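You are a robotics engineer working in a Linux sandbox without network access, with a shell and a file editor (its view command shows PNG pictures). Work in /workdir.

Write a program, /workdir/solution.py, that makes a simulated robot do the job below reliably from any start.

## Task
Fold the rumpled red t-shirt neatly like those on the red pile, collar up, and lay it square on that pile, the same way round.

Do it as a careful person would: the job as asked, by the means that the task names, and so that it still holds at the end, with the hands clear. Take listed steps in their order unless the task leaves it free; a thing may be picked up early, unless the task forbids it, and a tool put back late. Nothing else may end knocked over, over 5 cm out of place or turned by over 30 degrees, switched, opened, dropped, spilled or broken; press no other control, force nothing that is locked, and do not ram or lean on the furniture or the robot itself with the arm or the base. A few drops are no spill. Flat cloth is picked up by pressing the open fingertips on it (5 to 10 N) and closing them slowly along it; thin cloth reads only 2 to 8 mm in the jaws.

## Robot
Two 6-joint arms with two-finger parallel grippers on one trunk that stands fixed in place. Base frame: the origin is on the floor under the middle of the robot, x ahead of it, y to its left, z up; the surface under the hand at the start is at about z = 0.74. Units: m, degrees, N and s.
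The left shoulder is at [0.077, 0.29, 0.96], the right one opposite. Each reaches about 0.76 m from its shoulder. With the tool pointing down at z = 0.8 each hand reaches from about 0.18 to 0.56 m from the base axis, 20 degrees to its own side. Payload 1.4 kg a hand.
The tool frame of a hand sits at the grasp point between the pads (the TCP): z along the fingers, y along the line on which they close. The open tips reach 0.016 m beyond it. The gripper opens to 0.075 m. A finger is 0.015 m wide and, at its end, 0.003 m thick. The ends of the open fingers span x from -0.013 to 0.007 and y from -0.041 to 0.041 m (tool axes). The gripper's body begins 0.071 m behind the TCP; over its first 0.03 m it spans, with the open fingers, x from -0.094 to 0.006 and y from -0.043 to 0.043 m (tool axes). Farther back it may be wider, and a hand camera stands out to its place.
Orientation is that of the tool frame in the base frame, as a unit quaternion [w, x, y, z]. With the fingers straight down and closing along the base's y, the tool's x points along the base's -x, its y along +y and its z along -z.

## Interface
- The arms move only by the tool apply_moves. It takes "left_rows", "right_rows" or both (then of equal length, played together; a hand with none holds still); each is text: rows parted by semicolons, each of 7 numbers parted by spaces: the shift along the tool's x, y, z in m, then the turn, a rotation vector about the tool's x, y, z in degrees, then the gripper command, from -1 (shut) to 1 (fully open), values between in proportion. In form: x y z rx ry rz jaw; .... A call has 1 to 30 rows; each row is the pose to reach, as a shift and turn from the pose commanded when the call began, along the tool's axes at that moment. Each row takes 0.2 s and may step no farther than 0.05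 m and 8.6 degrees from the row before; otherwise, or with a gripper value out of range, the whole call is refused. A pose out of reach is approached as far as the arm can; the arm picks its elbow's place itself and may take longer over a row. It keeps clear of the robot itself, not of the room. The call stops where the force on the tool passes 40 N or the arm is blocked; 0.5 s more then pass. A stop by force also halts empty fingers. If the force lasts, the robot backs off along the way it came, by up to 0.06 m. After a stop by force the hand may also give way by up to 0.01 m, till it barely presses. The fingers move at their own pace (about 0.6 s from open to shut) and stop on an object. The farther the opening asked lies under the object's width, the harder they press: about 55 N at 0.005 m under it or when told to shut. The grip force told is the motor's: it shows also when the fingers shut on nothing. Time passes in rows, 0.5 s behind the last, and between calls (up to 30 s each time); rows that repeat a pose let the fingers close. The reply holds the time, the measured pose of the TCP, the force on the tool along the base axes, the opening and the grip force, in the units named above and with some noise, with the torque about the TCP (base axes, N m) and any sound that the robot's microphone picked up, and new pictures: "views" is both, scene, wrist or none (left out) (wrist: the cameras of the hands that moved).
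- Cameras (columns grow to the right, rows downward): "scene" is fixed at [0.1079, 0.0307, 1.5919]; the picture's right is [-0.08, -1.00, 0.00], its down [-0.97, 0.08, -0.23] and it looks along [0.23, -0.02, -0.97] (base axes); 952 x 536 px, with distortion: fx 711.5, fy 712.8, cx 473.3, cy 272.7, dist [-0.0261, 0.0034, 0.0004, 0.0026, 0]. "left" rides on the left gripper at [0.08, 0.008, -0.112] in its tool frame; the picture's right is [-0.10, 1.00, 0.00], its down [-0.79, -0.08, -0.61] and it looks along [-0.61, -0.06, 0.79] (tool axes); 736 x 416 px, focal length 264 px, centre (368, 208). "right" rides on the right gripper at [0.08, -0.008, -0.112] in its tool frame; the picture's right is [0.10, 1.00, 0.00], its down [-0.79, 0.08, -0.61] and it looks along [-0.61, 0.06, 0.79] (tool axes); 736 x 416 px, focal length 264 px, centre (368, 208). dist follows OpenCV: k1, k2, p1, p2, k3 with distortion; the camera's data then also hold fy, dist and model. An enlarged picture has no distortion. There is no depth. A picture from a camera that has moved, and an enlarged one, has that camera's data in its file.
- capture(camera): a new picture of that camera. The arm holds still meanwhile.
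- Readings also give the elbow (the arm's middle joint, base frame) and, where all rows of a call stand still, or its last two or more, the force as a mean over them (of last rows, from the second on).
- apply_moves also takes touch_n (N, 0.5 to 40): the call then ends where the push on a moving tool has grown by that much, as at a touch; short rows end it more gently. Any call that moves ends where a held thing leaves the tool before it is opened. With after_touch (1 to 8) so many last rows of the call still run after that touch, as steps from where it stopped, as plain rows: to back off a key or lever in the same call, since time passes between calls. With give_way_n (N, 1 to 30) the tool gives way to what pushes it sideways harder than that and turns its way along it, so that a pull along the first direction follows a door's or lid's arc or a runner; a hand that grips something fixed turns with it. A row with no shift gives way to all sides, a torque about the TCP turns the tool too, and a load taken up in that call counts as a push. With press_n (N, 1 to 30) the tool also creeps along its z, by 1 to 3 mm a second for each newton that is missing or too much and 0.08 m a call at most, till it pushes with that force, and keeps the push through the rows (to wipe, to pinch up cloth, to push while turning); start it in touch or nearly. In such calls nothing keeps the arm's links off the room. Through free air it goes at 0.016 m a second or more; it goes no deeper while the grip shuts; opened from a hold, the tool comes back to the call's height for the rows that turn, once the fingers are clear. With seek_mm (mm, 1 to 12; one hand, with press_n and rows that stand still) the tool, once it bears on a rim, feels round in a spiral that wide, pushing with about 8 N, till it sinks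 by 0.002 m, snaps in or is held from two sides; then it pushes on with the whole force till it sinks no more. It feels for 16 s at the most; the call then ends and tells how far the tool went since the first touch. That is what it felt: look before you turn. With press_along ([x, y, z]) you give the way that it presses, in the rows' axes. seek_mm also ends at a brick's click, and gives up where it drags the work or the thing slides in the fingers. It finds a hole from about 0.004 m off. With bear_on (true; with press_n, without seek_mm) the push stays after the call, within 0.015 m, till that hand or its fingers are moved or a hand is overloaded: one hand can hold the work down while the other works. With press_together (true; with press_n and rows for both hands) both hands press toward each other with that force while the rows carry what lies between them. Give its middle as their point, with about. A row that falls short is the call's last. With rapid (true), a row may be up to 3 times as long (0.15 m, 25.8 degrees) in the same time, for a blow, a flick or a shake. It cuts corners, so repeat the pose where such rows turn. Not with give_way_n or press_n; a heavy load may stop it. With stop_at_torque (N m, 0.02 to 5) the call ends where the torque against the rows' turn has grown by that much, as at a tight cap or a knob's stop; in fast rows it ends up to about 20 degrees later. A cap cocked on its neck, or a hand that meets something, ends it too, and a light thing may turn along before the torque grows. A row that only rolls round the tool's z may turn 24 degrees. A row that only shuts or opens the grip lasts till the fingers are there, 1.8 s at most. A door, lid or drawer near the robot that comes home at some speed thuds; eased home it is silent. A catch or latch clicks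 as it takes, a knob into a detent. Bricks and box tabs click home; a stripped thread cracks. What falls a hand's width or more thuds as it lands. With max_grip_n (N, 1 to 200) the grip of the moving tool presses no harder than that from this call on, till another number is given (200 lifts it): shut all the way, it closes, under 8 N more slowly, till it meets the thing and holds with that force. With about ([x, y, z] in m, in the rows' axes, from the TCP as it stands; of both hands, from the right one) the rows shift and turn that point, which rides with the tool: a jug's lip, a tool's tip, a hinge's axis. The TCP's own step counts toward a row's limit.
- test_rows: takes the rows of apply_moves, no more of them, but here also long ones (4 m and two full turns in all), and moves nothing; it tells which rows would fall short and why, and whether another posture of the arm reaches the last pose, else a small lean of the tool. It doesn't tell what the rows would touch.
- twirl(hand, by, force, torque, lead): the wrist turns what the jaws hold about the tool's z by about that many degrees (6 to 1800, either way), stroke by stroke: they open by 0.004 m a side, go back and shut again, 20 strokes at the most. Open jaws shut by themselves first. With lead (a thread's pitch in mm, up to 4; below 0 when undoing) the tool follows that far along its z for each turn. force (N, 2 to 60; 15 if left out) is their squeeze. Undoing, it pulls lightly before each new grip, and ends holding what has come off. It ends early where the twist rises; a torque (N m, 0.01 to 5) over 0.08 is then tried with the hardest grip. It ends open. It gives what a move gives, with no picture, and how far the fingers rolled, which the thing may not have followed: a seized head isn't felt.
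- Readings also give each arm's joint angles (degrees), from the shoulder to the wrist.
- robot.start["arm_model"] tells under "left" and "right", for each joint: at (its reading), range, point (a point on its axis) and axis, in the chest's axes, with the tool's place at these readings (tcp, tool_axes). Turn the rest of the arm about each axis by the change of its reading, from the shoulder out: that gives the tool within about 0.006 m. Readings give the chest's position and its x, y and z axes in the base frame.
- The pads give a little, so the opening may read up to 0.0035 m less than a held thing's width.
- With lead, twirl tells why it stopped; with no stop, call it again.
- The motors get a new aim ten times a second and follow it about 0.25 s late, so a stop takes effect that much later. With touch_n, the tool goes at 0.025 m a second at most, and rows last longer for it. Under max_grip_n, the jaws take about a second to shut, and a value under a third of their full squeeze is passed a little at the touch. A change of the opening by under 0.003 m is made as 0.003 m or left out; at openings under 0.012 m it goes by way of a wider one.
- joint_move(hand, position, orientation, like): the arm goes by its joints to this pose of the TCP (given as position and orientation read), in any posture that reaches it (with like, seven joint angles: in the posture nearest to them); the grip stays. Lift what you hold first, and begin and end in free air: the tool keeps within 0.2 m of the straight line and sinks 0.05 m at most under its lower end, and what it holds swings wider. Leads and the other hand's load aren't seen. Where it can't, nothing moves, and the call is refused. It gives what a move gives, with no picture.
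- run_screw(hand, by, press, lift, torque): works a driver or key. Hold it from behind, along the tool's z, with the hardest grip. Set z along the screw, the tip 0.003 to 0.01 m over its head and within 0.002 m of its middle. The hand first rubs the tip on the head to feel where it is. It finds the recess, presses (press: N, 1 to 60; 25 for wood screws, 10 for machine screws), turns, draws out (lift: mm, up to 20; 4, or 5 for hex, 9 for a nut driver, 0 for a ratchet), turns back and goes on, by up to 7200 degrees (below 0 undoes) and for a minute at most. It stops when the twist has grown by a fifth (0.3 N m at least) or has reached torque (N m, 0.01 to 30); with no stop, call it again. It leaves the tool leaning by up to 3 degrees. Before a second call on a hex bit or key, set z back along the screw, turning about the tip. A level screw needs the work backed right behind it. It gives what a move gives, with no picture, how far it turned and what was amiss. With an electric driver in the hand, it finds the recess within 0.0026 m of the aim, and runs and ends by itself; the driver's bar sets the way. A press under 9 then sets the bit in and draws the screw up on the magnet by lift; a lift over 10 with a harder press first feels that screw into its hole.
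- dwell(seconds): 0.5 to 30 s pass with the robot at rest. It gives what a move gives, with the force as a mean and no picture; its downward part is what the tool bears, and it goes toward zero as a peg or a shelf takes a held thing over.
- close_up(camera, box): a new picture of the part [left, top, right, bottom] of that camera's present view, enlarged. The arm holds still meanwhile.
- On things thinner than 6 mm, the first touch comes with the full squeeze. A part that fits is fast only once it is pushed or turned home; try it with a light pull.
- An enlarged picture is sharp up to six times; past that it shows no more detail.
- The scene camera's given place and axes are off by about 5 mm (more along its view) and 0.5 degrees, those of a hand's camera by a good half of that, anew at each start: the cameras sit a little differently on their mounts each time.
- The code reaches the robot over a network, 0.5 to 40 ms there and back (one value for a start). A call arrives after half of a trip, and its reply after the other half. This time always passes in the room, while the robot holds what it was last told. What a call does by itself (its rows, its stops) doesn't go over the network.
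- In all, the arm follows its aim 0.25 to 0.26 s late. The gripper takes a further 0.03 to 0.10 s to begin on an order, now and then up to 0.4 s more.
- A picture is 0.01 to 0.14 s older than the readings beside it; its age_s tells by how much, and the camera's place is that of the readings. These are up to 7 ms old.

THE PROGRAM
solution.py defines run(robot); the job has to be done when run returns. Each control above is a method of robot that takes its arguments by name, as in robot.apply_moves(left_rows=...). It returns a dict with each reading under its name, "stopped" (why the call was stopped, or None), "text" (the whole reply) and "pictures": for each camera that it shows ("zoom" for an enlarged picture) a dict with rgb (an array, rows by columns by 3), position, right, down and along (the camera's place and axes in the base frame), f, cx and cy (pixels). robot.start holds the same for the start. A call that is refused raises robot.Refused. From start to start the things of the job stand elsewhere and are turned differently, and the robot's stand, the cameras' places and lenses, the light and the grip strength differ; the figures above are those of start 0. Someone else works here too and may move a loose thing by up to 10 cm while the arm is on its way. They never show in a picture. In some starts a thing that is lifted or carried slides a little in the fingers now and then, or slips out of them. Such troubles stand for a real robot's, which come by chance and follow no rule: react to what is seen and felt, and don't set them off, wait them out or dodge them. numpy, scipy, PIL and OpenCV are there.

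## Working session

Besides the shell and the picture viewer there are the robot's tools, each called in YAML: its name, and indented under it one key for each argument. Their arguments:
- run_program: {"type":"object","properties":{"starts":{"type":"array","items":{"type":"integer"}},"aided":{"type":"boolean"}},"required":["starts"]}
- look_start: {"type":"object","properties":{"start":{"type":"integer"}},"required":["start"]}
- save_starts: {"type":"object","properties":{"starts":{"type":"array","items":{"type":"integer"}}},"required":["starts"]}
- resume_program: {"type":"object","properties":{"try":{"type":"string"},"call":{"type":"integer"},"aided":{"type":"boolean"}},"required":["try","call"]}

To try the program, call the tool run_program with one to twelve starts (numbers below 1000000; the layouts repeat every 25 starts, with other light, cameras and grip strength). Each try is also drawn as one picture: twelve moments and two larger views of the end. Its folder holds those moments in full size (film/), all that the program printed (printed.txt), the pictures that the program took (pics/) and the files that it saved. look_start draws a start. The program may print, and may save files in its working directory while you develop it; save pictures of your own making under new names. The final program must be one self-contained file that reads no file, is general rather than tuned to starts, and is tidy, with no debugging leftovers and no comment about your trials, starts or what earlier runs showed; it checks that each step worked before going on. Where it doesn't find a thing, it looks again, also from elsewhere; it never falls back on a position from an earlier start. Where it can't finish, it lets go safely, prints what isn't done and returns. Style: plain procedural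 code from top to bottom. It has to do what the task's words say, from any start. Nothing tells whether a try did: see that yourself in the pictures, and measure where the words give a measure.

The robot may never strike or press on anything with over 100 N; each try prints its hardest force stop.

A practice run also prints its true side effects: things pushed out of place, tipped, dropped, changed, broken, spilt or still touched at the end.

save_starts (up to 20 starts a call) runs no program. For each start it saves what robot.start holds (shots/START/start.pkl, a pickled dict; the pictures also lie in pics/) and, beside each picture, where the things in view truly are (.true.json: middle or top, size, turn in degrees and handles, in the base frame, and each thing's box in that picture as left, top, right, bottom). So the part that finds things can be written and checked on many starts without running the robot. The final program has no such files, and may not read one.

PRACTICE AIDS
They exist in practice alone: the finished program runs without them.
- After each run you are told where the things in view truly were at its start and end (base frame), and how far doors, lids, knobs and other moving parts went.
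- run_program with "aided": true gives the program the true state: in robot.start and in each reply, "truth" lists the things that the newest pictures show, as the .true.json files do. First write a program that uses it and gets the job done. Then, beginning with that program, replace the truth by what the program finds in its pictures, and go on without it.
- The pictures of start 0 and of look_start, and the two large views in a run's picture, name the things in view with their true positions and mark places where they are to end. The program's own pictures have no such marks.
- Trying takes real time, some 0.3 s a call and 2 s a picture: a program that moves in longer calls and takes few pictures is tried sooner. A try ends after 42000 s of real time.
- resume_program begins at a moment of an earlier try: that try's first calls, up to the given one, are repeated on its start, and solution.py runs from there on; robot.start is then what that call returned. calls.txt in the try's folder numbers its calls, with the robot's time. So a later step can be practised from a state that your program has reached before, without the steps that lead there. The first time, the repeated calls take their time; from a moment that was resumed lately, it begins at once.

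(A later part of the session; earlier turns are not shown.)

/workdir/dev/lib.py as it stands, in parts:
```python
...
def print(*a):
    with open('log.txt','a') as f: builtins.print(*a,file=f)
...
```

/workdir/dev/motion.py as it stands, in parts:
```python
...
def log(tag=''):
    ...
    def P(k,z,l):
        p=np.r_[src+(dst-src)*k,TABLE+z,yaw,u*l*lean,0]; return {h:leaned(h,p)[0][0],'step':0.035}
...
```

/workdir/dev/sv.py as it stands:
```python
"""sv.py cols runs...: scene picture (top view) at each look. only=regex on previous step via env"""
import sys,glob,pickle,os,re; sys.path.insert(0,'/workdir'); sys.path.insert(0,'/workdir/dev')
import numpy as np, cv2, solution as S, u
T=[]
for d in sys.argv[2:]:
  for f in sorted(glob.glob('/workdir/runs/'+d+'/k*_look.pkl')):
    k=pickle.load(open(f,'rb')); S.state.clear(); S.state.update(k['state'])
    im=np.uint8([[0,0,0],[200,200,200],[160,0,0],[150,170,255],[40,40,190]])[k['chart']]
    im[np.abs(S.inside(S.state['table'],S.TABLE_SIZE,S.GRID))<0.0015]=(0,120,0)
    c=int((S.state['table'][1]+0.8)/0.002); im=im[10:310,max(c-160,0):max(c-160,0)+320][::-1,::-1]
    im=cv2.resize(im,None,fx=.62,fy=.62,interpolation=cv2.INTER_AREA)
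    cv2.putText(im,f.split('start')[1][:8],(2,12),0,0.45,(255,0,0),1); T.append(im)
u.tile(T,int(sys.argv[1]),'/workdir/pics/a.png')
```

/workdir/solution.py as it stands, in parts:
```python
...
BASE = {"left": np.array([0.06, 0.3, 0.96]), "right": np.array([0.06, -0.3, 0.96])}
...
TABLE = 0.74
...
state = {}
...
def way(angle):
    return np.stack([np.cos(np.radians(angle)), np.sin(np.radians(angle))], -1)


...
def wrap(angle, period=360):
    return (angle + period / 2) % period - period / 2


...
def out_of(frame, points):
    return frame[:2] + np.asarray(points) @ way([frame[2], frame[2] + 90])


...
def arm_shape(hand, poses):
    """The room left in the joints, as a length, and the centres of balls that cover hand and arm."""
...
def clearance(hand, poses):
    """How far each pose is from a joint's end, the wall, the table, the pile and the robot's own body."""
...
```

View /workdir/pics/a.png

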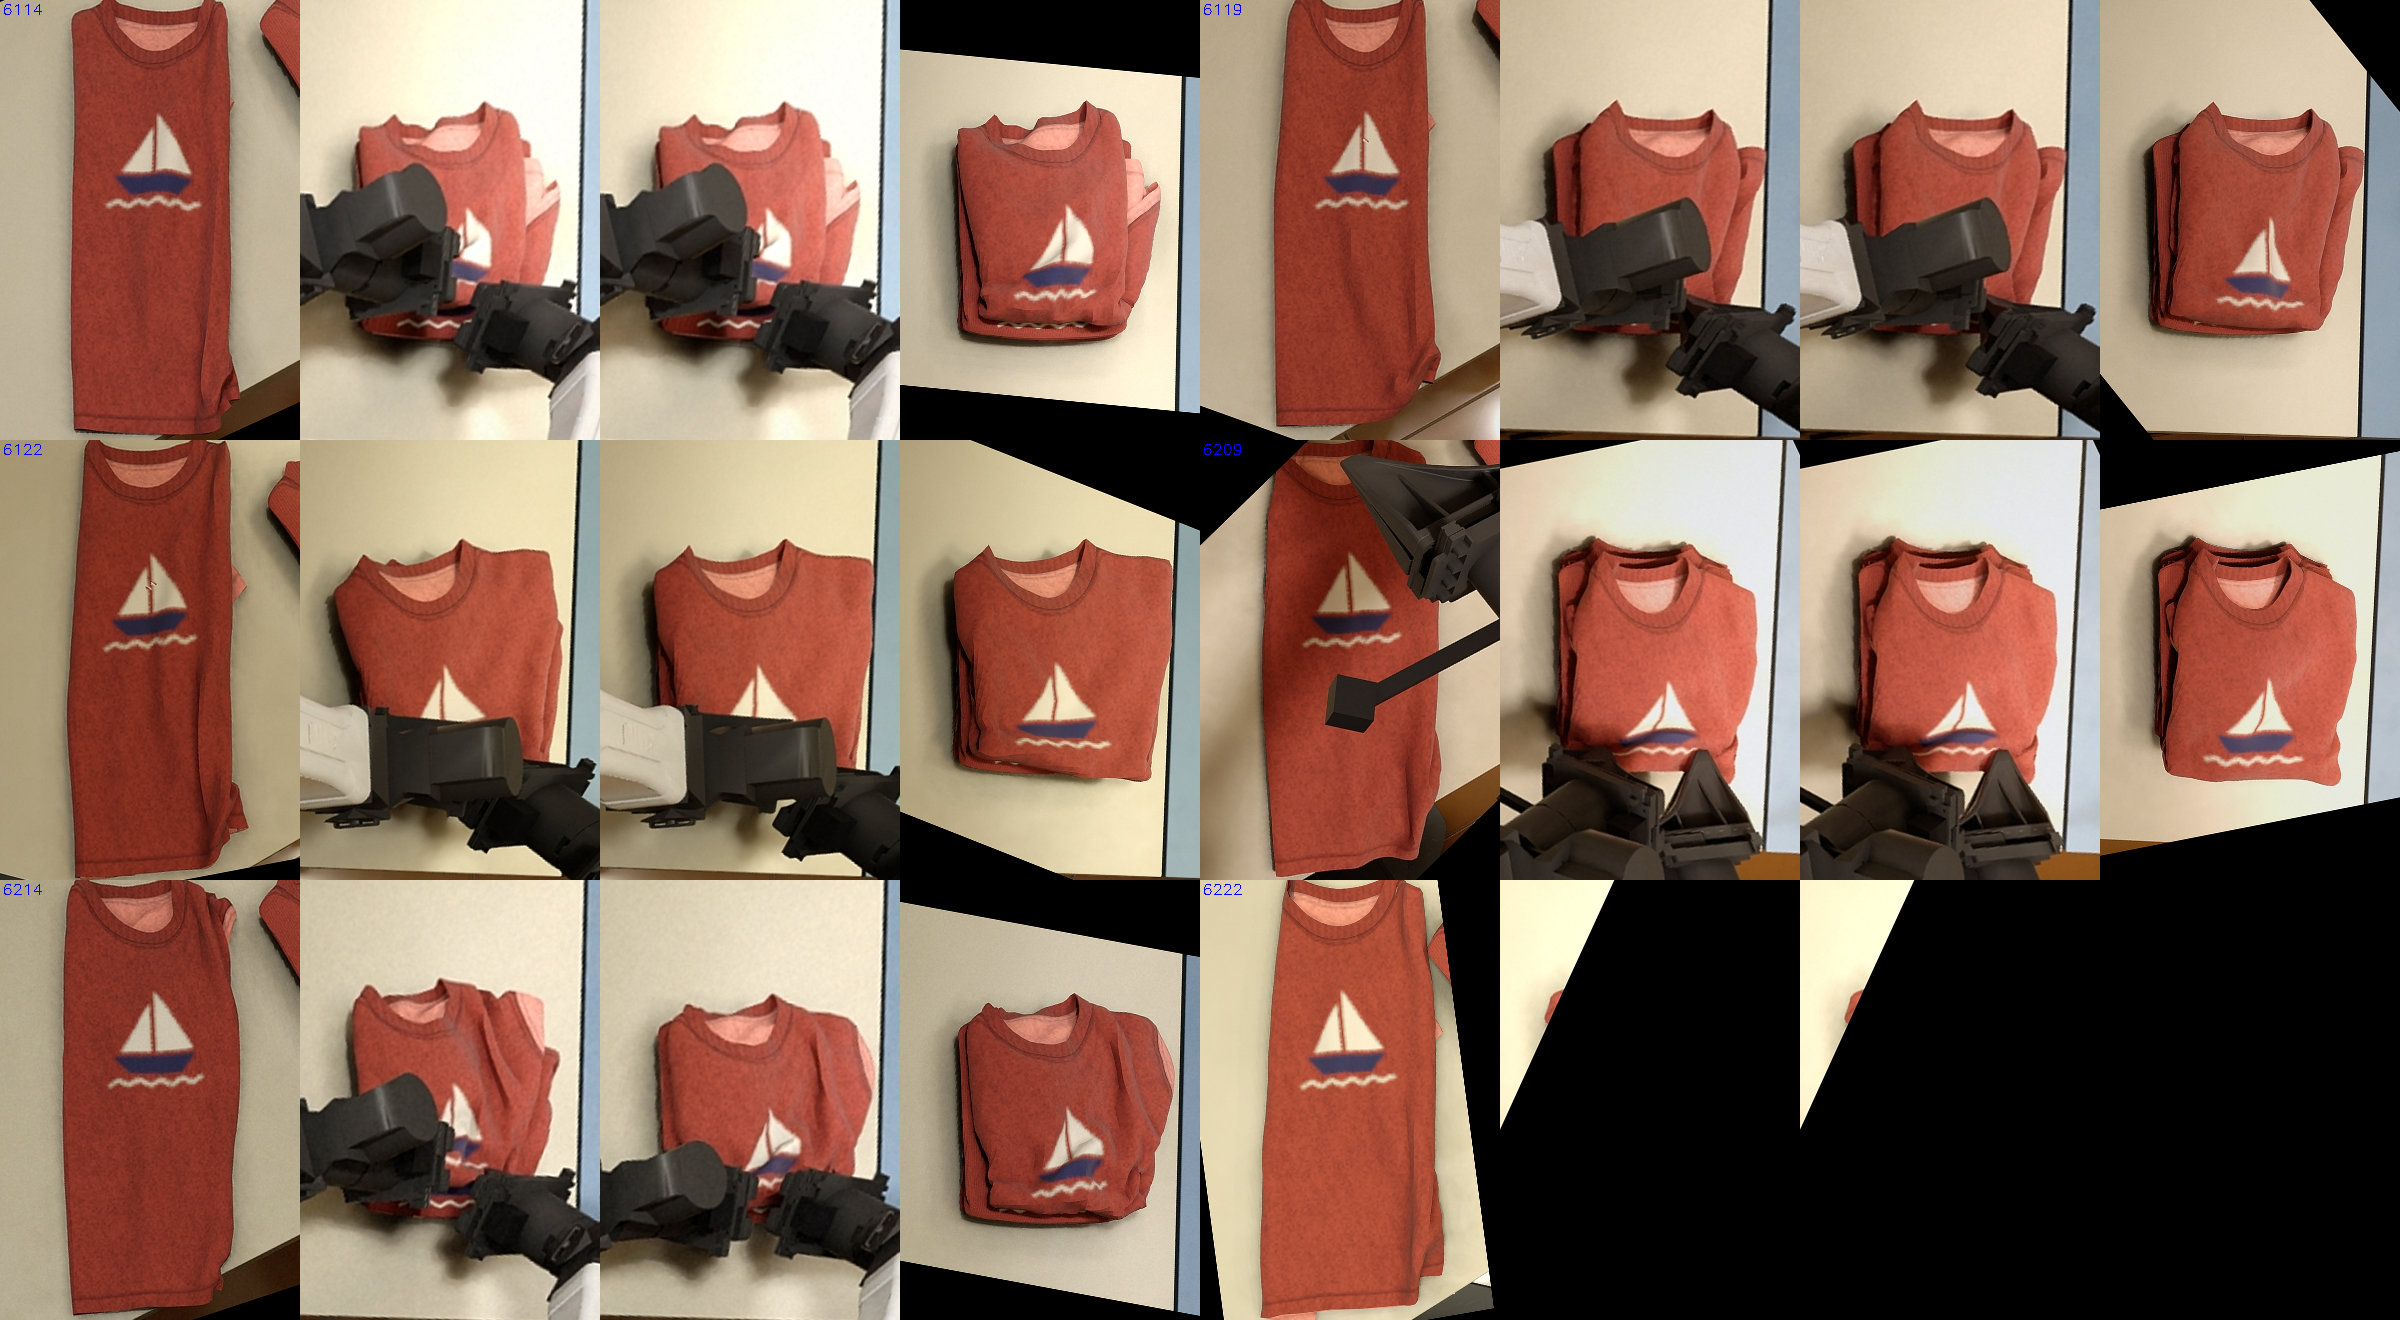

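```bash
cd /workdir; for r in 6114 6122 6209 6016; do echo == $r; awk '/ONTO PILE/{p=1} p' runs/063_start$r/log.txt | grep -v "!! arms" | head -22 | sed -E 's/F=\[[^]]*\]//g' | dev/f 220; done
```

```text
== 6114
[720|124.5] ONTO PILE [.446 .202 15.895] [.658 .032 44.984]
[721|127.3] |l [.409 .322 .801] [-74 -. -.] e=[-1 -1 1] w=.075 |r [.47 .113 .801] [96 20 20] e=[-. 1 1] w=.075 
[722|127.3] register left offset [-.005 .011 .001] [1.1 -2.3 -1.6] fit .94
[723|127.3] register right offset [-.007 .022 .002] [-3.2 1.4 -2.6] fit .87
[724|129.2] |l [.429 .253 .791] [-74 9 -39] e=[-. 1 1] w=.075 |r [.449 .185 .791] [93 1 40] e=[1 . 1] w=.075 
[732|130.4] |l [.43 .253 .754] [-74 9 -39] e=[. 1 .] w=.075 |r [.45 .189 .763] [93 1 41] e=[2 4 9] w=.075 
[741|131.1] |l [.429 .253 .749] [-74 9 -39] e=[-. 1 -.] w=.075 
[751|131.8] |l [.43 .254 .744] [-74 9 -39] e=[. 1 .] w=.075 
[760|132.5] |l [.429 .25 .743] [-74 9 -40] e=[-. -2 4] w=.075 
[768|133.2] |l [.43 .249 .742] [-74 9 -40] e=[. -3 5] w=.075 
[784|134.5] |l [.431 .249 .742] [-74 9 -41] e=[2 -6 4] w=.0163 |r [.452 .19 .764] [94 1 42] e=[4 8 9] w=.0256 
[796|135.2] |l [.431 .249 .742] [-74 9 -41] e=[2 -6 4] w=.0086 |r [.452 .191 .764] [94 1 42] e=[3 8 9] w=.0086 
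[807|135.9] |l [.429 .251 .765] [-74 9 -40] e=[-. -1 -.] w=.0084 |r [.45 .189 .769] [94 1 41] e=[2 5 4] w=.0086 
[873|139.8] |l [.684 .111 1.01] [-49 50 -40] e=[-1 1 -2] w=.0082 |r [.739 .069 1.03] [135 59 61] e=[-3 5 1] w=.0082 
[934|143.1] |l [.573 -.005 .795] [-47 41 -30] e=[4 1 4] w=.0084 |r [.629 -.049 .815] [138 10 51] e=[4 3 7] w=.0078 
[935|143.1] marks None wanted [.071 np.float64(-.006418153114387409)]
[961|147.5] |l [.2 .56 .96] [-8 . .] e=[-. -. -.] w=.0344 |r [.14 -.581 .96] [-4 . .] e=[. -1 -.] w=.0338 
[964|150.9] |r [.612 -.088 1.024] [-61 30 50] e=[-. 1 1] w=.0 
[965|150.9] JUDGE crease 12 size [222.738 202.914] low [-116.229 -110.507] high [106.509 92.407] out 20 neck [77.168 -.615] hull [-58.716 5.294] miss 21 [90 95.314]
[967|154.3] |r [.141 -.579 .96] [-62 -. .] e=[1 1 -.] w=.035 
== 6122
[894|134.1] ONTO PILE [.412 .224 14.797] [.576 .018 46.018]
[895|136.9] |l [.381 .322 .799] [-75 . -.] e=[. 1 -1] w=.0745 |r [.436 .109 .801] [93 20 10] e=[-1 . 1] w=.075 
[896|136.9] register left offset [-.004 .001 -.001] [-1.3 .7 -2.9] fit .91
[896|136.9] register right offset [-. -.014 -.] [.9 -1.1 .8] fit .8
[897|138.7] |l [.398 .265 .79] [-75 11 -38] e=[-. 1 -.] w=.0745 |r [.421 .168 .791] [92 -. 40] e=[. -1 1] w=.075 
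[903|139.8] |l [.397 .265 .754] [-75 11 -38] e=[-. 1 -.] w=.0745 |r [.421 .168 .756] [92 -. 40] e=[. -1 2] w=.075 
[912|140.6] |l [.397 .265 .751] [-75 11 -38] e=[-. . 2] w=.0745 |r [.421 .168 .751] [92 -. 40] e=[-. -1 1] w=.075 
[923|141.3] |l [.398 .262 .75] [-75 11 -39] e=[-. -2 4] w=.0745 |r [.421 .17 .746] [92 -3 36] e=[. 1 1] w=.075 
[934|142.0] |l [.398 .261 .749] [-75 11 -40] e=[. -4 5] w=.0745 |r [.421 .171 .744] [92 -3 36] e=[1 2 4] w=.075 
[934|142.0] !! tight right [.421 .169 .739 91.939 1.203 41.975 .075] -.001
[947|142.9] |r [.424 .177 .746] [92 6 50] e=[3 8 9] w=.075 
[976|144.7] |l [.401 .261 .75] [-76 12 -41] e=[4 -6 5] w=.0068 |r [.424 .171 .743] [92 6 49] e=[3 4 4] w=.0044 
[976|144.7] !! tight right [.421 .168 .745 91.939 2.725 43.959 .] -.001
[996|145.8] |l [.398 .262 .765] [-75 11 -39] e=[. -2 -.] w=.0066 |r [.42 .17 .764] [92 -1 40] e=[-1 1 -1] w=.0044 
[1060|149.6] |l [.626 .135 1.021] [-50 40 -21] e=[3 -2 -1] w=.0066 |r [.687 .063 1.015] [147 29 69] e=[-1 -1 -3] w=.0037 
[1097|152.5] |l [.486 -.008 .804] [-50 40 -20] e=[1 -1 2] w=.0066 |r [.548 -.077 .798] [133 10 41] e=[-. 3 .] w=.0036 
[1098|152.5] marks [.074 .017] wanted [.071 np.float64(-.0005750535332567264)]
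[1134|155.5] |l [.623 .137 1.02] [-49 40 -20] e=[-1 -1 -3] w=.0066 |r [.686 .064 1.013] [147 30 70] e=[-2 1 -5] w=.0032 
[1173|159.2] |l [.495 -.012 .801] [-49 41 -19] e=[2 7 -1] w=.0066 |r [.551 -.087 .797] [133 8 42] e=[-6 5 -.] w=.0031 
[1174|159.2] marks [.076 .001] wanted [.071 np.float64(-.0005750535332567264)]
[1190|163.4] |l [.199 .561 .961] [-8 . -.] e=[-1 1 1] w=.0337 |r [.141 -.583 .961] [-4 . .] e=[1 -3 1] w=.0342 
[1193|166.7] |r [.424 -.129 .969] [137 20 -20] e=[. -1 -.] w=.0 
== 6209
[1710|296.9] ONTO PILE [.42 .207 14.621] [.652 .026 46.778]
[1711|299.1] |l [.387 .304 .801] [-75 . .] e=[. -2 1] w=.075 |r [.442 .093 .801] [106 . 20] e=[-. -. 1] w=.075 
[1712|299.1] register left offset [-.007 -.006 -.001] [-.7 -1 2] fit .86
[1713|299.1] register right offset [-.006 -.004 .002] [-.8 -.5 -.1] fit .93
[1714|300.5] |l [.4 .248 .79] [-75 7 -29] e=[-1 1 .] w=.075 |r [.426 .154 .79] [105 -10 38] e=[-. -1 -.] w=.075 
[1721|301.7] |l [.4 .248 .752] [-75 7 -29] e=[-1 1 1] w=.075 |r [.426 .154 .755] [105 -10 38] e=[-. -. 1] w=.075 
[1729|302.4] |l [.4 .248 .746] [-75 7 -29] e=[-. 1 .] w=.075 |r [.426 .155 .751] [105 -10 39] e=[-. . 2] w=.075 
[1737|303.1] |l [.4 .247 .744] [-75 7 -30] e=[-1 -1 3] w=.075 |r [.425 .157 .749] [105 -10 39] e=[-1 2 5] w=.075 
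[1744|303.9] |l [.4 .246 .744] [-75 7 -30] e=[-1 -1 5] w=.075 |r [.425 .157 .748] [105 -11 39] e=[-1 3 6] w=.075 
[1751|304.6] |r [.425 .158 .748] [105 -11 40] e=[-1 4 8] w=.075 
[1776|306.6] |l [.405 .245 .744] [-75 8 -31] e=[5 -4 4] w=.0068 |r [.428 .16 .749] [105 -11 40] e=[1 7 7] w=.0068 
[1784|307.3] |l [.401 .246 .764] [-75 7 -30] e=[. -1 -1] w=.0068 |r [.424 .155 .763] [105 -11 39] e=[-2 . -2] w=.0068 
[1838|311.9] |l [.671 .12 1.012] [-53 50 -30] e=[-1 1 -2] w=.0068 |r [.743 .057 1.02] [127 69 51] e=[-4 5 -.] w=.0065 
[1886|315.2] |l [.561 -.002 .797] [-47 41 -30] e=[5 2 3] w=.0068 |r [.631 -.068 .801] [140 30 41] e=[-1 3 2] w=.0065 
[1887|315.2] marks [.067 -.007] wanted [.071 np.float64(.004367499656559254)]
[1911|319.8] |l [.2 .56 .96] [-8 . -.] e=[-. . -.] w=.0338 |r [.14 -.58 .959] [-4 . .] e=[-. . -1] w=.0344 
[1914|323.4] |r [.589 -.019 1.042] [119 60 20] e=[-3 -1 -.] w=.0 
[1915|323.4] JUDGE crease 13 size [225.341 188.371] low [-119.29 -96.851] high [106.052 91.52] out 3 neck [65.13 3.396] hull [-67.634 6.242] miss 8 [102.793 101.224]
[1917|327.2] |r [.139 -.58 .959] [-4 -. -.] e=[-1 . -1] w=.035 
== 6016
[728|117.4] ONTO PILE [.425 -.043 6.288] [.33 -.294 .95]
[729|120.4] |l [.421 .052 .804] [-83 . -.] e=[9 -3 4] w=.0749 |r [.439 -.163 .801] [96 . 10] e=[3 1 1] w=.0751 
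[730|120.4] register left offset [-.001 -.008 .001] [.5 .3 .6] fit .99
[730|120.4] register right offset [-.001 -.01 -.] [.3 -1 2.1] fit .99
[731|122.3] |l [.419 .003 .789] [-84 5 -39] e=[1 -. -1] w=.0749 |r [.431 -.106 .792] [96 -4 24] e=[1 -1 2] w=.0751 
[739|123.7] |l [.418 .001 .755] [-84 5 -40] e=[-. -2 1] w=.0749 |r [.432 -.105 .751] [96 -4 25] e=[2 -. 2] w=.0751 
[746|124.4] |l [.419 .001 .751] [-84 5 -40] e=[1 -2 2] w=.0749 |r [.432 -.106 .747] [96 -4 25] e=[2 -1 2] w=.0751 
[753|125.1] |l [.421 -.002 .75] [-84 5 -41] e=[3 -5 5] w=.0749 |r [.432 -.106 .745] [96 -4 25] e=[2 -1 5] w=.0751 
[759|125.9] |l [.422 -.003 .749] [-84 5 -41] e=[4 -6 6] w=.0749 |r [.432 -.106 .744] [96 -4 25] e=[1 -1 6] w=.0751 
[780|127.5] |l [.423 -.002 .75] [-85 5 -42] e=[6 -7 6] w=.0077 |r [.433 -.102 .744] [96 -4 26] e=[3 5 6] w=.0074 
[792|128.2] |l [.418 .003 .766] [-84 5 -40] e=[. -. 1] w=.0077 |r [.432 -.103 .765] [96 -4 25] e=[2 2 .] w=.007 
[841|131.7] |l [.441 -.239 1.021] [-107 29 -50] e=[-3 -1 -2] w=.0077 |r [.446 -.344 1.015] [96 20 30] e=[. 2 -.] w=.0068 
[888|134.4] |l [.249 -.247 .808] [-95 12 -51] e=[6 -6 7] w=.0079 |r [.249 -.349 .798] [92 11 10] e=[4 1 3] w=.0068 
[890|134.4] marks [.077 -.015] wanted [.071 np.float64(-.010294214227878077)]
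[918|139.2] |l [.202 .56 .96] [-8 -. -.] e=[2 -. -.] w=.0338 |r [.14 -.582 .961] [-4 . .] e=[-. -2 1] w=.0338 
[920|142.2] |r [.37 -.234 1.022] [108 30 -10] e=[-2 2 .] w=.0 
[921|142.2] JUDGE crease 23 size [210.799 180.311] low [-107.892 -91.493] high [102.907 88.818] out 8 neck [64.247 -9.285] hull [-76.449 -.514] miss 11 [101.011 99.96]
[923|145.4] |r [.139 -.578 .958] [-4 . .] e=[-1 2 -2] w=.0353 
```

```bash
cd /workdir; cat > /tmp/cw.py <<'E'
import re,glob,sys,numpy as np
np.set_printoptions(precision=0,suppress=True,linewidth=200)
rx=re.compile(r"\|([lr]) \[([^\]]*)\] \[([^\]]*)\] e=\[([^\]]*)\] F=\[([^\]]*)\] w=([\d.]+)")
f=lambda s:np.array([float(x) for x in s.replace(',',' ').split()])
for p in sum([sorted(glob.glob(f'/workdir/runs/{g}/log.txt')) for g in sys.argv[1:]],[]):
    on=False
    for l in open(p):
        if 'ONTO PILE' in l: on=True; P={'l':[],'r':[]}; turn=[f(x) for x in re.findall(r'\[([^\]|]*)\]',l)]; continue
        if on and 'JUDGE' in l:
            on=False; o=[]
            for h in 'lr':
                R=P[h]; pins=[i for i in range(len(R)-1) if R[i][4]>0.03 and R[i+1][4]<0.03]
                ws=[R[min(i+2,len(R)-1)][4]*1000 for i in pins if R[i][0][2]<.8]
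                top=[r for r in R if r[0][2]>0.99 and 0.001<r[4]<0.015]
                i=[i for i in pins if R[i][0][2]<.8][-1]
                o.append(f"{h} {','.join(f'{w:.1f}' for w in ws):12} top {top[0][4]*1000 if top else 0:.1f} z{(R[i][0][2]-.74)*1000:3.0f} lean{np.linalg.norm(R[i][1][1:]):3.0f}"); P[h]=R[i][0]
            m=re.search(r'crease (\d+) size \[([^\]]*)\].* out (-?\d+).*miss (\d+)',l)
            print(p.split('runs/')[1][:3],p.split('start')[1][:4],f'turn{turn[1][2]-turn[0][2]:4.0f} span{np.linalg.norm((P["l"]-P["r"])[:2])*1000:4.0f}',*o,'| crease',m.group(1),f(m.group(2)),'out',m.group(3),'miss',m.group(4))
        if on:
            for h,pos,ang,e,F,w in rx.findall(l): P[h].append((f(pos),f(ang),f(e),f(F),float(w)))
E
python3 /tmp/cw.py '05[0-9]_*' '06*'
```

```text
Traceback (most recent call last):
  File "/tmp/cw.py", line 18, in <module>
    print(p.split('runs/')[1][:3],p.split('start')[1][:4],f'turn{turn[1][2]-turn[0][2]:4.0f} span{np.linalg.norm((P["l"]-P["r"])[:2])*1000:4.0f}',*o,'| crease',m.group(1),f(m.group(2)),'out',m.group(3),'miss',m.group(4))
                                                                                                                                                                ^^^^^^^
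AttributeError: 'NoneType' object has no attribute 'group'
```

```bash
cd /workdir; sed -i "s/            m=re.search(r'crease (\\\\d+) size/            m=re.search(r'(?:crease (\\\\d+) )?size/" /tmp/cw.py; sed -i "s/^            print(p.split/            m and print(p.split/" /tmp/cw.py; python3 /tmp/cw.py '05[0-9]_*' '06*'
```

```text
050 3009 turn 108 span 102 l 6.8          top 6.8 z 11 lean 21 r 7.1          top 6.8 z  9 lean 37 | crease None [233. 191.] out 4 miss 19
050 3014 turn 110 span  73 l 7.4          top 7.0 z 10 lean 27 r 6.2          top 6.1 z 21 lean 45 | crease None [220. 210.] out 7 miss 28
050 3014 turn 107 span  83 l 7.0          top 6.6 z 10 lean 26 r 4.3          top 4.2 z 19 lean 38 | crease None [220. 218.] out 6 miss 36
050 3014 turn 110 span  70 l 5.1          top 5.0 z  9 lean 26 r 7.2          top 6.9 z 22 lean 43 | crease None [219. 221.] out 15 miss 39
050 3019 turn  14 span  66 l 6.5          top 6.3 z  8 lean 41 r 8.0          top 7.7 z 30 lean 35 | crease None [217. 196.] out 10 miss 16
050 3020 turn -14 span  50 l 7.9          top 7.7 z 11 lean 41 r 7.4          top 7.4 z 11 lean 32 | crease None [221. 178.] out 7 miss 12
050 3022 turn  99 span  80 l 5.8          top 5.6 z  7 lean 32 r 5.4          top 5.3 z -2 lean 41 | crease None [215. 201.] out 12 miss 25
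050 3711 turn -16 span  76 l 8.4          top 8.0 z -1 lean 42 r 7.7          top 7.4 z  8 lean 32 | crease None [212. 189.] out 8 miss 11
050 3711 turn -16 span  70 l 6.2          top 6.0 z  0 lean 42 r 7.2          top 7.0 z  9 lean 32 | crease None [214. 183.] out 10 miss 10
051 3014 turn 110 span  81 l 6.6          top 6.6 z 10 lean 25 r 6.6          top 6.4 z 21 lean 43 | crease None [230. 211.] out 10 miss 33
052 3014 turn 110 span  46 l 7.4          top 7.4 z 11 lean 31 r 6.6          top 6.6 z 23 lean 44 | crease None [236. 221.] out 16 miss 39
053 3014 turn 110 span 100 l 7.2          top 7.2 z  6 lean 16 r 5.3          top 5.3 z 20 lean 39 | crease None [223. 209.] out 9 miss 27
054 3014 turn 114 span  93 l 7.8          top 7.4 z  6 lean 15 r 5.8          top 5.1 z 21 lean 44 | crease None [226. 206.] out 11 miss 24
055 3014 turn 110 span  68 l 7.2          top 7.0 z 10 lean 25 r 6.1          top 6.1 z 22 lean 44 | crease None [236. 213.] out 13 miss 31
056 3014 turn 118 span  76 l 5.8          top 5.8 z 10 lean 26 r 6.6          top 6.4 z 22 lean 44 | crease None [230. 197.] out 2 miss 23
057 4109 turn  33 span  81 l 7.6          top 7.6 z  6 lean 36 r 6.8          top 6.8 z  8 lean 42 | crease None [228. 198.] out 9 miss 21
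057 4114 turn  27 span  64 l 7.8          top 7.6 z  2 lean 42 r 7.4          top 7.1 z 22 lean 43 | crease None [218. 210.] out 8 miss 31
057 4119 turn  29 span  52 l 7.5          top 7.1 z  8 lean 42 r 7.5          top 7.1 z 16 lean 42 | crease None [205. 202.] out 9 miss 24
057 4122 turn  30 span  99 l 7.0          top 7.0 z  9 lean 42 r 7.7          top 7.4 z  3 lean 32 | crease None [200. 209.] out 5 miss 27
057 4134 turn 102 span 101 l 7.5          top 7.2 z  8 lean 16 r 7.6          top 7.2 z 10 lean 40 | crease None [214. 227.] out 8 miss 45
057 4147 turn 103 span 109 l 8.1          top 7.8 z  5 lean 21 r 7.8          top 7.8 z  1 lean 41 | crease None [213. 211.] out 28 miss 55
058 5014 turn  27 span  63 l 8.3          top 7.9 z  2 lean 42 r 7.9          top 7.6 z 24 lean 41 | crease 14 [213. 200.] out 8 miss 24
058 5014 turn  27 span  58 l 5.9          top 5.9 z  2 lean 37 r 7.9          top 7.6 z 25 lean 38 | crease 18 [219. 228.] out 14 miss 46
058 5019 turn  31 span  61 l 7.6          top 7.4 z  8 lean 41 r 7.1          top 6.9 z 18 lean 41 | crease 15 [223. 194.] out 3 miss 30
058 5019 turn  31 span  71 l 7.4          top 7.4 z  7 lean 36 r 6.9          top 6.7 z 18 lean 42 | crease 17 [226. 201.] out 9 miss 24
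058 5019 turn  32 span  61 l 7.6          top 7.4 z  8 lean 41 r 6.9          top 6.7 z 19 lean 41 | crease 18 [213. 192.] out 8 miss 15
058 5022 turn  33 span  99 l 8.9          top 8.1 z 10 lean 42 r 7.0          top 6.7 z  3 lean 31 | crease 56 [186. 221.] out 7 miss 41
058 5047 turn  34 span  98 l 7.0          top 6.7 z  9 lean 41 r 7.8          top 7.8 z  3 lean 36 | crease 20 [215. 196.] out 1 miss 16
058 5201 turn  11 span  53 l 6.6          top 6.6 z  7 lean 41 r 6.3          top 6.3 z 16 lean 29 | crease 22 [220. 172.] out 2 miss 10
058 5209 turn  33 span  81 l 6.6          top 6.3 z  7 lean 41 r 7.7          top 7.3 z  9 lean 40 | crease 16 [215. 187.] out 7 miss 13
062 5019 turn  31 span  62 l 6.2          top 6.2 z  8 lean 41 r 7.6          top 7.4 z 18 lean 41 | crease 20 [215. 183.] out 2 miss 11
063 6003 turn -14 span  62 l 8.0          top 7.4 z  6 lean 42 r 7.0          top 6.7 z 11 lean 32 | crease 31 [225. 174.] out 6 miss 11
063 6012 turn -22 span  61 l 6.8          top 6.8 z 10 lean 41 r 8.3          top 7.9 z  9 lean 32 | crease 38 [216. 193.] out 6 miss 11
063 6013 turn   5 span 101 l 8.4          top 8.2 z 10 lean 41 r 7.0          top 7.0 z  1 lean 26 | crease 36 [223. 189.] out 14 miss 20
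063 6013 turn  -0 span 103 l 7.7          top 7.4 z 10 lean 41 r 8.2          top 5.5 z  1 lean 25 | crease 37 [233. 201.] out 11 miss 19
063 6016 turn  -5 span 103 l 7.7          top 7.7 z  9 lean 41 r 7.0          top 6.8 z  4 lean 25 | crease 23 [211. 180.] out 8 miss 11
063 6023 turn -10 span  63 l 7.3          top 6.8 z 10 lean 42 r 7.0          top 6.6 z  9 lean 27 | crease 21 [222. 180.] out 0 miss 21
063 6114 turn  29 span  63 l 8.6          top 8.2 z  2 lean 41 r 8.6          top 8.2 z 23 lean 41 | crease 12 [223. 203.] out 20 miss 21
063 6119 turn  30 span  59 l 6.5          top 6.2 z  8 lean 41 r 7.7          top 7.4 z 18 lean 41 | crease 17 [225. 196.] out 13 miss 20
063 6122 turn  31 span  88 l 6.6          top 6.6 z  9 lean 41 r 4.4          top 3.7 z  6 lean 50 | crease 15 [222. 212.] out 8 miss 30
063 6209 turn  32 span  91 l 6.8          top 6.8 z  4 lean 31 r 6.8          top 6.5 z  8 lean 41 | crease 13 [225. 188.] out 3 miss 8
063 6214 turn  28 span  69 l 6.8          top 6.8 z  2 lean 42 r 6.5          top 5.9 z 22 lean 41 | crease 18 [222. 201.] out 11 miss 26
063 6222 turn  31 span  97 l 7.0          top 6.9 z 10 lean 41 r 6.7          top 6.6 z  5 lean 31 | crease 28 [189. 206.] out 5 miss 41
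```

```bash
cd /workdir; cat > /tmp/rt.py <<'E'
import sys,pickle,numpy as np; sys.path.insert(0,'/workdir'); import solution as S
from solution import *
state['table']=np.array([2,0,0.]); M=float(sys.argv[1])
R=np.arange(.4,.7,.005)
print('bearing  | askew = tool yaw - bearing (mod 180): '); AS=np.arange(-165,1,15)
print('     ',*[f'{a:5d}' for a in AS]); print('model',*[f'{(.535+.125*abs(np.cos(np.radians(a))))*1000:5.0f}' for a in AS])
for b in (0,30,45,55,60,65,70,75):
    row=[]
    for a in AS:
        best=[]
        for flip in (0,180):
            y=b+wrap(a+flip)
            P=np.array([np.r_[BASE['right'][:2]+r*way(b),TABLE,y,out_of([0,0,y],[al,ac]),.038] for r in R for al in range(-35,41,5) for ac in (-3,0,3)])
            sl=arm_shape('right',P)[0]; c=clearance('right',P)
            ok=((sl>M)&((c>.012)|(c>=sl-1e-9))&(c>M)).reshape(len(R),-1).any(1) & (abs(y-b)<=125)
            best.append(R[ok].max() if ok.any() else 0)
        row.append(f'{max(best)*1000:4.0f}{" F"[int(np.argmax(best))]}')
    print(f'{b:5d}',*row)
E
python3 /tmp/rt.py 0.015; python3 /tmp/rt.py 0.005
```

```text
bearing  | askew = tool yaw - bearing (mod 180): 
       -165  -150  -135  -120  -105   -90   -75   -60   -45   -30   -15     0
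model   656   643   623   598   567   535   567   598   623   643   656   660
    0  645F  635F  615F  585F  550F  525   550   585   615   635   645   645 
   30  645F  635F  615F  585F  550F  525   550   585   615   635   645   645 
   45  645F  635F  615F  585F  550F  525   550   585   615   635   645   645 
   55  645F  635F  615F  585F  550F  525   550   585   615   635   645   645 
   60  645F  635F  615F  585F  550F  525   545F  585   615   635   645   645 
   65  645F  635F  615F  585F  550F  525   535F  490   475   635   645   645 
   70  645F  635F  615F  585F  550F  525F  485   460   440   420   410   645 
   75    0     0     0   580   545   510     0     0     0     0     0     0 
bearing  | askew = tool yaw - bearing (mod 180): 
       -165  -150  -135  -120  -105   -90   -75   -60   -45   -30   -15     0
model   656   643   623   598   567   535   567   598   623   643   656   660
    0  655F  645F  625F  610   560   535   560   610F  625   645   655   655 
   30  655F  645F  625F  610   560   535   560   610F  625   645   655   655 
   45  655F  645F  625F  610   560   535   560   610F  625   645   655   655 
   55  655F  645F  625F  610   560   535   560   610F  625   645   655   655 
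   60  655F  645F  625F  610   560   535   560   610F  625   645   655   655 
   65  655F  645F  625F  610   560   535   555F  590F  515   645   655   655 
   70  655F  645F  625F  610   560   535   515F  485   465   450   655   655 
   75  650F  640F  625F  610   560   530   505   485     0     0     0     0 
```

```bash
cd /workdir; grep -E "plan|HEM|SIDES|CUFFS|SHAKE|DOUBLE|strip\?|TAKE|DRAW|ONTO|!! (tight|unw|res)" runs/063_start6214/log.txt | dev/f 170 | head -90; python3 dev/sv.py 8 063_start6214
```

```text
[177|23.1] plan [.399 .144 24.407] -> [.39 .36 -75] side 1 cost 7.0
[289|39.1] strip? [.425 .229 -7.982] [.427 .242 -9.255] widths [.204 .218 .241 .263 .275 .285 .299 .343 .406 .44 .447] ends [-.24 .183] neck [.156 .01] [2475 2374]
[289|39.1] CUFFS {'left': ([.55  .429]) 'right': ([.467 .043])} .8622247811852575 [1 1]
[289|39.1] plan [.508 .236 -12.06] -> [.54 .34 .] side -1 cost 2.8
[452|65.5] HEM {'left': ([.26  .489]) 'right': ([.258 .209])} .009103058865100084
[452|65.5] plan [.259 .349 -.337] -> [.225 .32 -7.5] side 1 cost 8.2
[684|94.5] strip? [.431 .291 -10.098] [.431 .291 -8.046] widths [.304 .319 .319 .322 .323 .323 .325 .325 .402 .439 .461] ends [-.238 .181] neck [.156 .002] [2465 2146]
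[684|94.5] plan [.39 .221 -99.512] -> [.45 .14 -75] side -1 cost 20.1
[684|94.5] SIDES [.431 .291 -10.258] {'left': ([.574 .19]) 'right': ([.205 .252])} 5.607880698590768 20.10903805404253
[908|130.6] strip? [.476 .198 23.793] [.472 .211 17.058] widths [.119 .147 .183 .18 .167 .145 .139 .141 .14 .138 .143] ends [-.254 .17] neck [.147 -.008] [1080]
[908|130.6] DOUBLE BACK [.472 .211 17.058]
[908|130.6] plan [.437 .201 17.058] -> [.33 .26 -22.5] side 1 cost .4
[1215|166.4] SHAKE {'left': ([.639 .212]) 'right': ([.389 .062])} right False .060939999999999994
[1215|166.4] plan [.514 .137 -59.207] -> [.57 .3 -7.5] side -1 cost 13.3
[1340|194.3] SHAKE {'left': ([.223 .536]) 'right': ([.219 .197])} left False .042524
[1340|194.3] plan [.221 .367 -.762] -> [.33 .36 -30] side 1 cost 5.5
[1453|218.2] SHAKE {'left': ([.29  .513]) 'right': ([.242 .2])} right False .043676
[1453|218.2] plan [.266 .356 -8.673] -> [.555 .3 .] side -1 cost 13.4
[1625|243.1] strip? [.447 .28 48.25] [.39 .37 32.554] widths [.008 .098 .161 .214 .258 .3 .299 .268 .243 .186 .19] ends [-.192 .183] neck [.193 .091] [9259 72]
[1626|243.1] SHAKE {'left': ([.282 .175]) 'right': ([.548 .127])} left False .083816
[1626|243.1] plan [.415 .151 79.771] -> [.3 .3 -7.5] side 1 cost 6.8
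[1797|271.0] SHAKE {'left': ([.645 .246]) 'right': ([.302 .151])} left False .091736
[1797|271.0] plan [.473 .199 -74.579] -> [.555 .3 .] side -1 cost 13.9
[2030|307.7] SHAKE {'left': ([.389 .466]) 'right': ([.305 .192])} right False .095868
[2030|307.7] plan [.347 .329 -17.178] -> [.315 .36 -22.5] side 1 cost 5.2
[2282|338.6] SHAKE {'left': ([.241 .187]) 'right': ([.49  .139])} right True .113172
[2282|338.6] plan [.365 .163 79.146] -> [.57 .3 -7.5] side -1 cost 13.4
[2404|364.8] HEM {'left': ([.6  .457]) 'right': ([.556 .179])} 64.02429571054623
[2404|364.8] SHAKE {'left': ([.275 .301]) 'right': ([.401 .214])} left False .0853
[2404|364.8] plan [.338 .258 55.508] -> [.315 .34 -22.5] side 1 cost 6.9
[2531|392.0] SHAKE {'left': ([.359 .413]) 'right': ([.544 .135])} right False .060308
[2531|392.0] plan [.452 .274 33.577] -> [.555 .3 .] side -1 cost 13.4
[2683|421.2] SHAKE {'left': ([.281 .205]) 'right': ([.549 .107])} left False .09575199999999999
[2683|421.2] plan [.415 .156 69.966] -> [.285 .3 .] side 1 cost 6.4
[2763|438.9] !! tight left [.642 .479 1.162 3.131 89.205 5.582 .] -.004
[2779|441.9] !! tight left [.642 .479 1.162 1.508 89.416 8.786 .] -.003
[2850|455.1] SHAKE {'left': ([.285 .193]) 'right': ([.536 .149])} right True .12631599999999998
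[2850|455.1] plan [.411 .171 79.91] -> [.57 .3 -7.5] side -1 cost 13.4
[3022|482.4] HEM {'left': ([.591 .431]) 'right': ([.546 .165])} 24.494409025131507
[3022|482.4] plan [.568 .298 -9.592] -> [.645 .3 .] side -1 cost 17.5
[3022|482.4] CUFFS {'left': ([.345 .495]) 'right': ([.292 .152])} .002342782086420434 [1 1]
[3022|482.4] plan [.318 .323 -8.726] -> [.36 .34 -45] side 1 cost 1.4
[3175|507.9] HEM {'left': ([.679 .229]) 'right': ([.467 .047])} 1.8098870470103539
[3175|507.9] plan [.573 .138 -49.39] -> [.645 .3 -7.5] side -1 cost 18.1
[3361|539.2] strip? [.442 .332 171.77] [.441 .331 175.696] widths [.305 .308 .305 .305 .309 .314 .336 .37 .39 .384] ends [-.236 .175] neck [.153 -.002] [1813 1619]
[3361|539.2] plan [.461 .252 -98.928] -> [.465 .28 22.5] side -1 cost 94.8
[3361|539.2] SIDES [.442 .339 168.541] {'right': ([.279 .28]) 'left': ([.642 .223])} 9.40461374541857 94.81419692525026
[3366|544.2] !! tight right [.294 .312 .79 -55.414 -13.046 36.888 .038] -.006
[3374|546.1] !! tight right [.294 .312 .766 -55.414 -13.046 36.888 .038] -.006
[3380|546.9] !! tight right [.287 .313 .766 -55.414 -13.096 36.906 .038] -.007
[3385|547.6] !! tight right [.28 .315 .766 -55.414 -13.146 36.924 .038] -.009
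[3392|548.3] !! tight right [.294 .311 .84 -52.642 -13.256 35.86 .038] -.002
[3418|555.6] strip? [.441 .33 172.628] [.441 .331 175.43] widths [.305 .309 .305 .305 .309 .315 .317 .375 .391 .393] ends [-.236 .176] neck [.153 -.006] [1954 1621]
[3418|555.6] plan [.46 .252 -98.904] -> [.465 .28 22.5] side -1 cost 94.4
[3418|555.6] SIDES [.442 .338 168.803] {'right': ([.279 .28]) 'left': ([.642 .224])} 9.349131001663967 94.35736948330505
[3423|560.6] !! tight right [.291 .304 .79 -55.151 -15.28 35.364 .038] -.003
[3424|562.5] !! tight right [.291 .304 .759 -55.151 -14.388 37.699 .038] -.005
[3427|563.2] !! tight right [.284 .305 .766 -55.151 -15.33 35.383 .038] -.005
[3433|563.9] !! tight right [.277 .307 .766 -55.151 -15.381 35.401 .038] -.006
[3440|564.8] !! tight right [.29 .304 .84 -53.347 -15.654 34.916 .038] -.002
[3448|569.4] strip? [.441 .33 172.979] [.441 .331 174.966] widths [.305 .309 .306 .306 .31 .315 .319 .375 .395 .399] ends [-.236 .175] neck [.152 -.007] [2007 1625]
[3448|569.4] HEM {'left': ([.679 .432]) 'right': ([.64 .18])} 274.42732846145793
[3448|569.4] CUFFS {'left': ([.37  .517]) 'right': ([.336 .175])} .003943067486801901 [1 1]
[3448|569.4] plan [.353 .346 -5.683] -> [.36 .34 -45] side 1 cost 1.4
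[3638|596.9] strip? [.404 .263 140.208] [.404 .263 138.432] widths [.317 .32 .322 .32 .319 .32 .32 .321 .383 .418 .424] ends [-.234 .167] neck [.143 -.003] [1828 1526]
[3638|596.9] HEM {'left': ([.667 .232]) 'right': ([.468 .02])} 1.8385090952588157
[3638|596.9] plan [.568 .126 -43.127] -> [.645 .3 .] side -1 cost 17.5
[3776|625.1] strip? [.418 .254 141.007] [.419 .255 140.118] widths [.324 .327 .326 .324 .325 .324 .322 .379 .412 .427] ends [-.219 .179] neck [.153 -.003] [2061 1610]
[3776|625.1] plan [.381 .185 49.301] -> [.405 .24 -60] side 1 cost 33.6
[3776|625.1] SIDES [.422 .259 138.932] {'left': ([.248 .299]) 'right': ([.513 .071])} 3.144230246433273 33.60752226125339
[3776|625.1] plan [.381 .185 -130.699] -> [.495 .16 -7.5] side -1 cost 269.9
[3776|625.1] SIDES [.422 .259 138.932] {'right': ([.248 .299]) 'left': ([.513 .071])} 18.5979623926015 269.8890782142014
[3892|646.3] !! tight right [.267 .172 .772 -59.815 5.894 25.056 .] -.006
[3947|655.9] strip? [.451 .171 32.948] [.453 .166 26.815] widths [. .126 .148 .148 .153 .153 .152 .151 .149 .166 .166] ends [-.205 .171] neck [.146 -.01] [864 218]
[3947|655.9] DOUBLE BACK [.453 .166 26.815]
[3947|655.9] plan [.42 .15 26.815] -> [.33 .26 -22.5] side 1 cost .6
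[4067|679.0] strip? [.359 .248 -18.957] [.362 .262 -13.953] widths [. . . . . . .182 .199 .209 .223 .234] ends [-.045 .174] neck [.145 .038] []
[4067|679.0] CUFFS {'left': ([.524 .293]) 'right': ([.496 .166])} 4.545525580295567 [0 0]
[4067|679.0] plan [.507 .227 -14.428] -> [.555 .3 -7.5] side -1 cost 11.9
[4279|705.8] strip? [.363 .252 -19.15] [.367 .269 -12.781] widths [. . . . . . .182 .201 .213 .226 .237] ends [-.049 .177] neck [.14 .046] []
[4279|705.8] SHAKE {'left': ([.508 .306]) 'right': ([.426 .119])} right False .042932
[4279|705.8] plan [.467 .213 -23.663] -> [.555 .3 -7.5] side -1 cost 13.1
[4426|733.9] SHAKE {'left': ([.291 .279]) 'right': ([.524 .142])} left False .06433599999999999
[4426|733.9] plan [.407 .21 59.521] -> [.315 .36 -22.5] side 1 cost 6.0
[4527|760.0] HEM {'left': ([.366 .494]) 'right': ([.283 .23])} 1.7439319879591546
[4527|760.0] plan [.324 .362 -17.535] -> [.225 .3 -7.5] side 1 cost 8.2
[4634|786.3] strip? [.432 .258 -11.921] [.429 .244 -12.358] widths [.308 .311 .311 .303 .295 .287 .288 .322 .374 .382 .392] ends [-.236 .179] neck [.152 -.002] [2653 2253
[4634|786.3] plan [.378 .191 -102.168] -> [.45 .14 -75] side -1 cost 20.1
[4634|786.3] SIDES [.432 .257 -11.516] {'left': ([.547 .155]) 'right': ([.21  .227])} 4.6068237999613215 20.104240594783747
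[4634|786.3] plan [.378 .191 77.832] -> [.36 .22 37.5] side 1 cost 44.4
```

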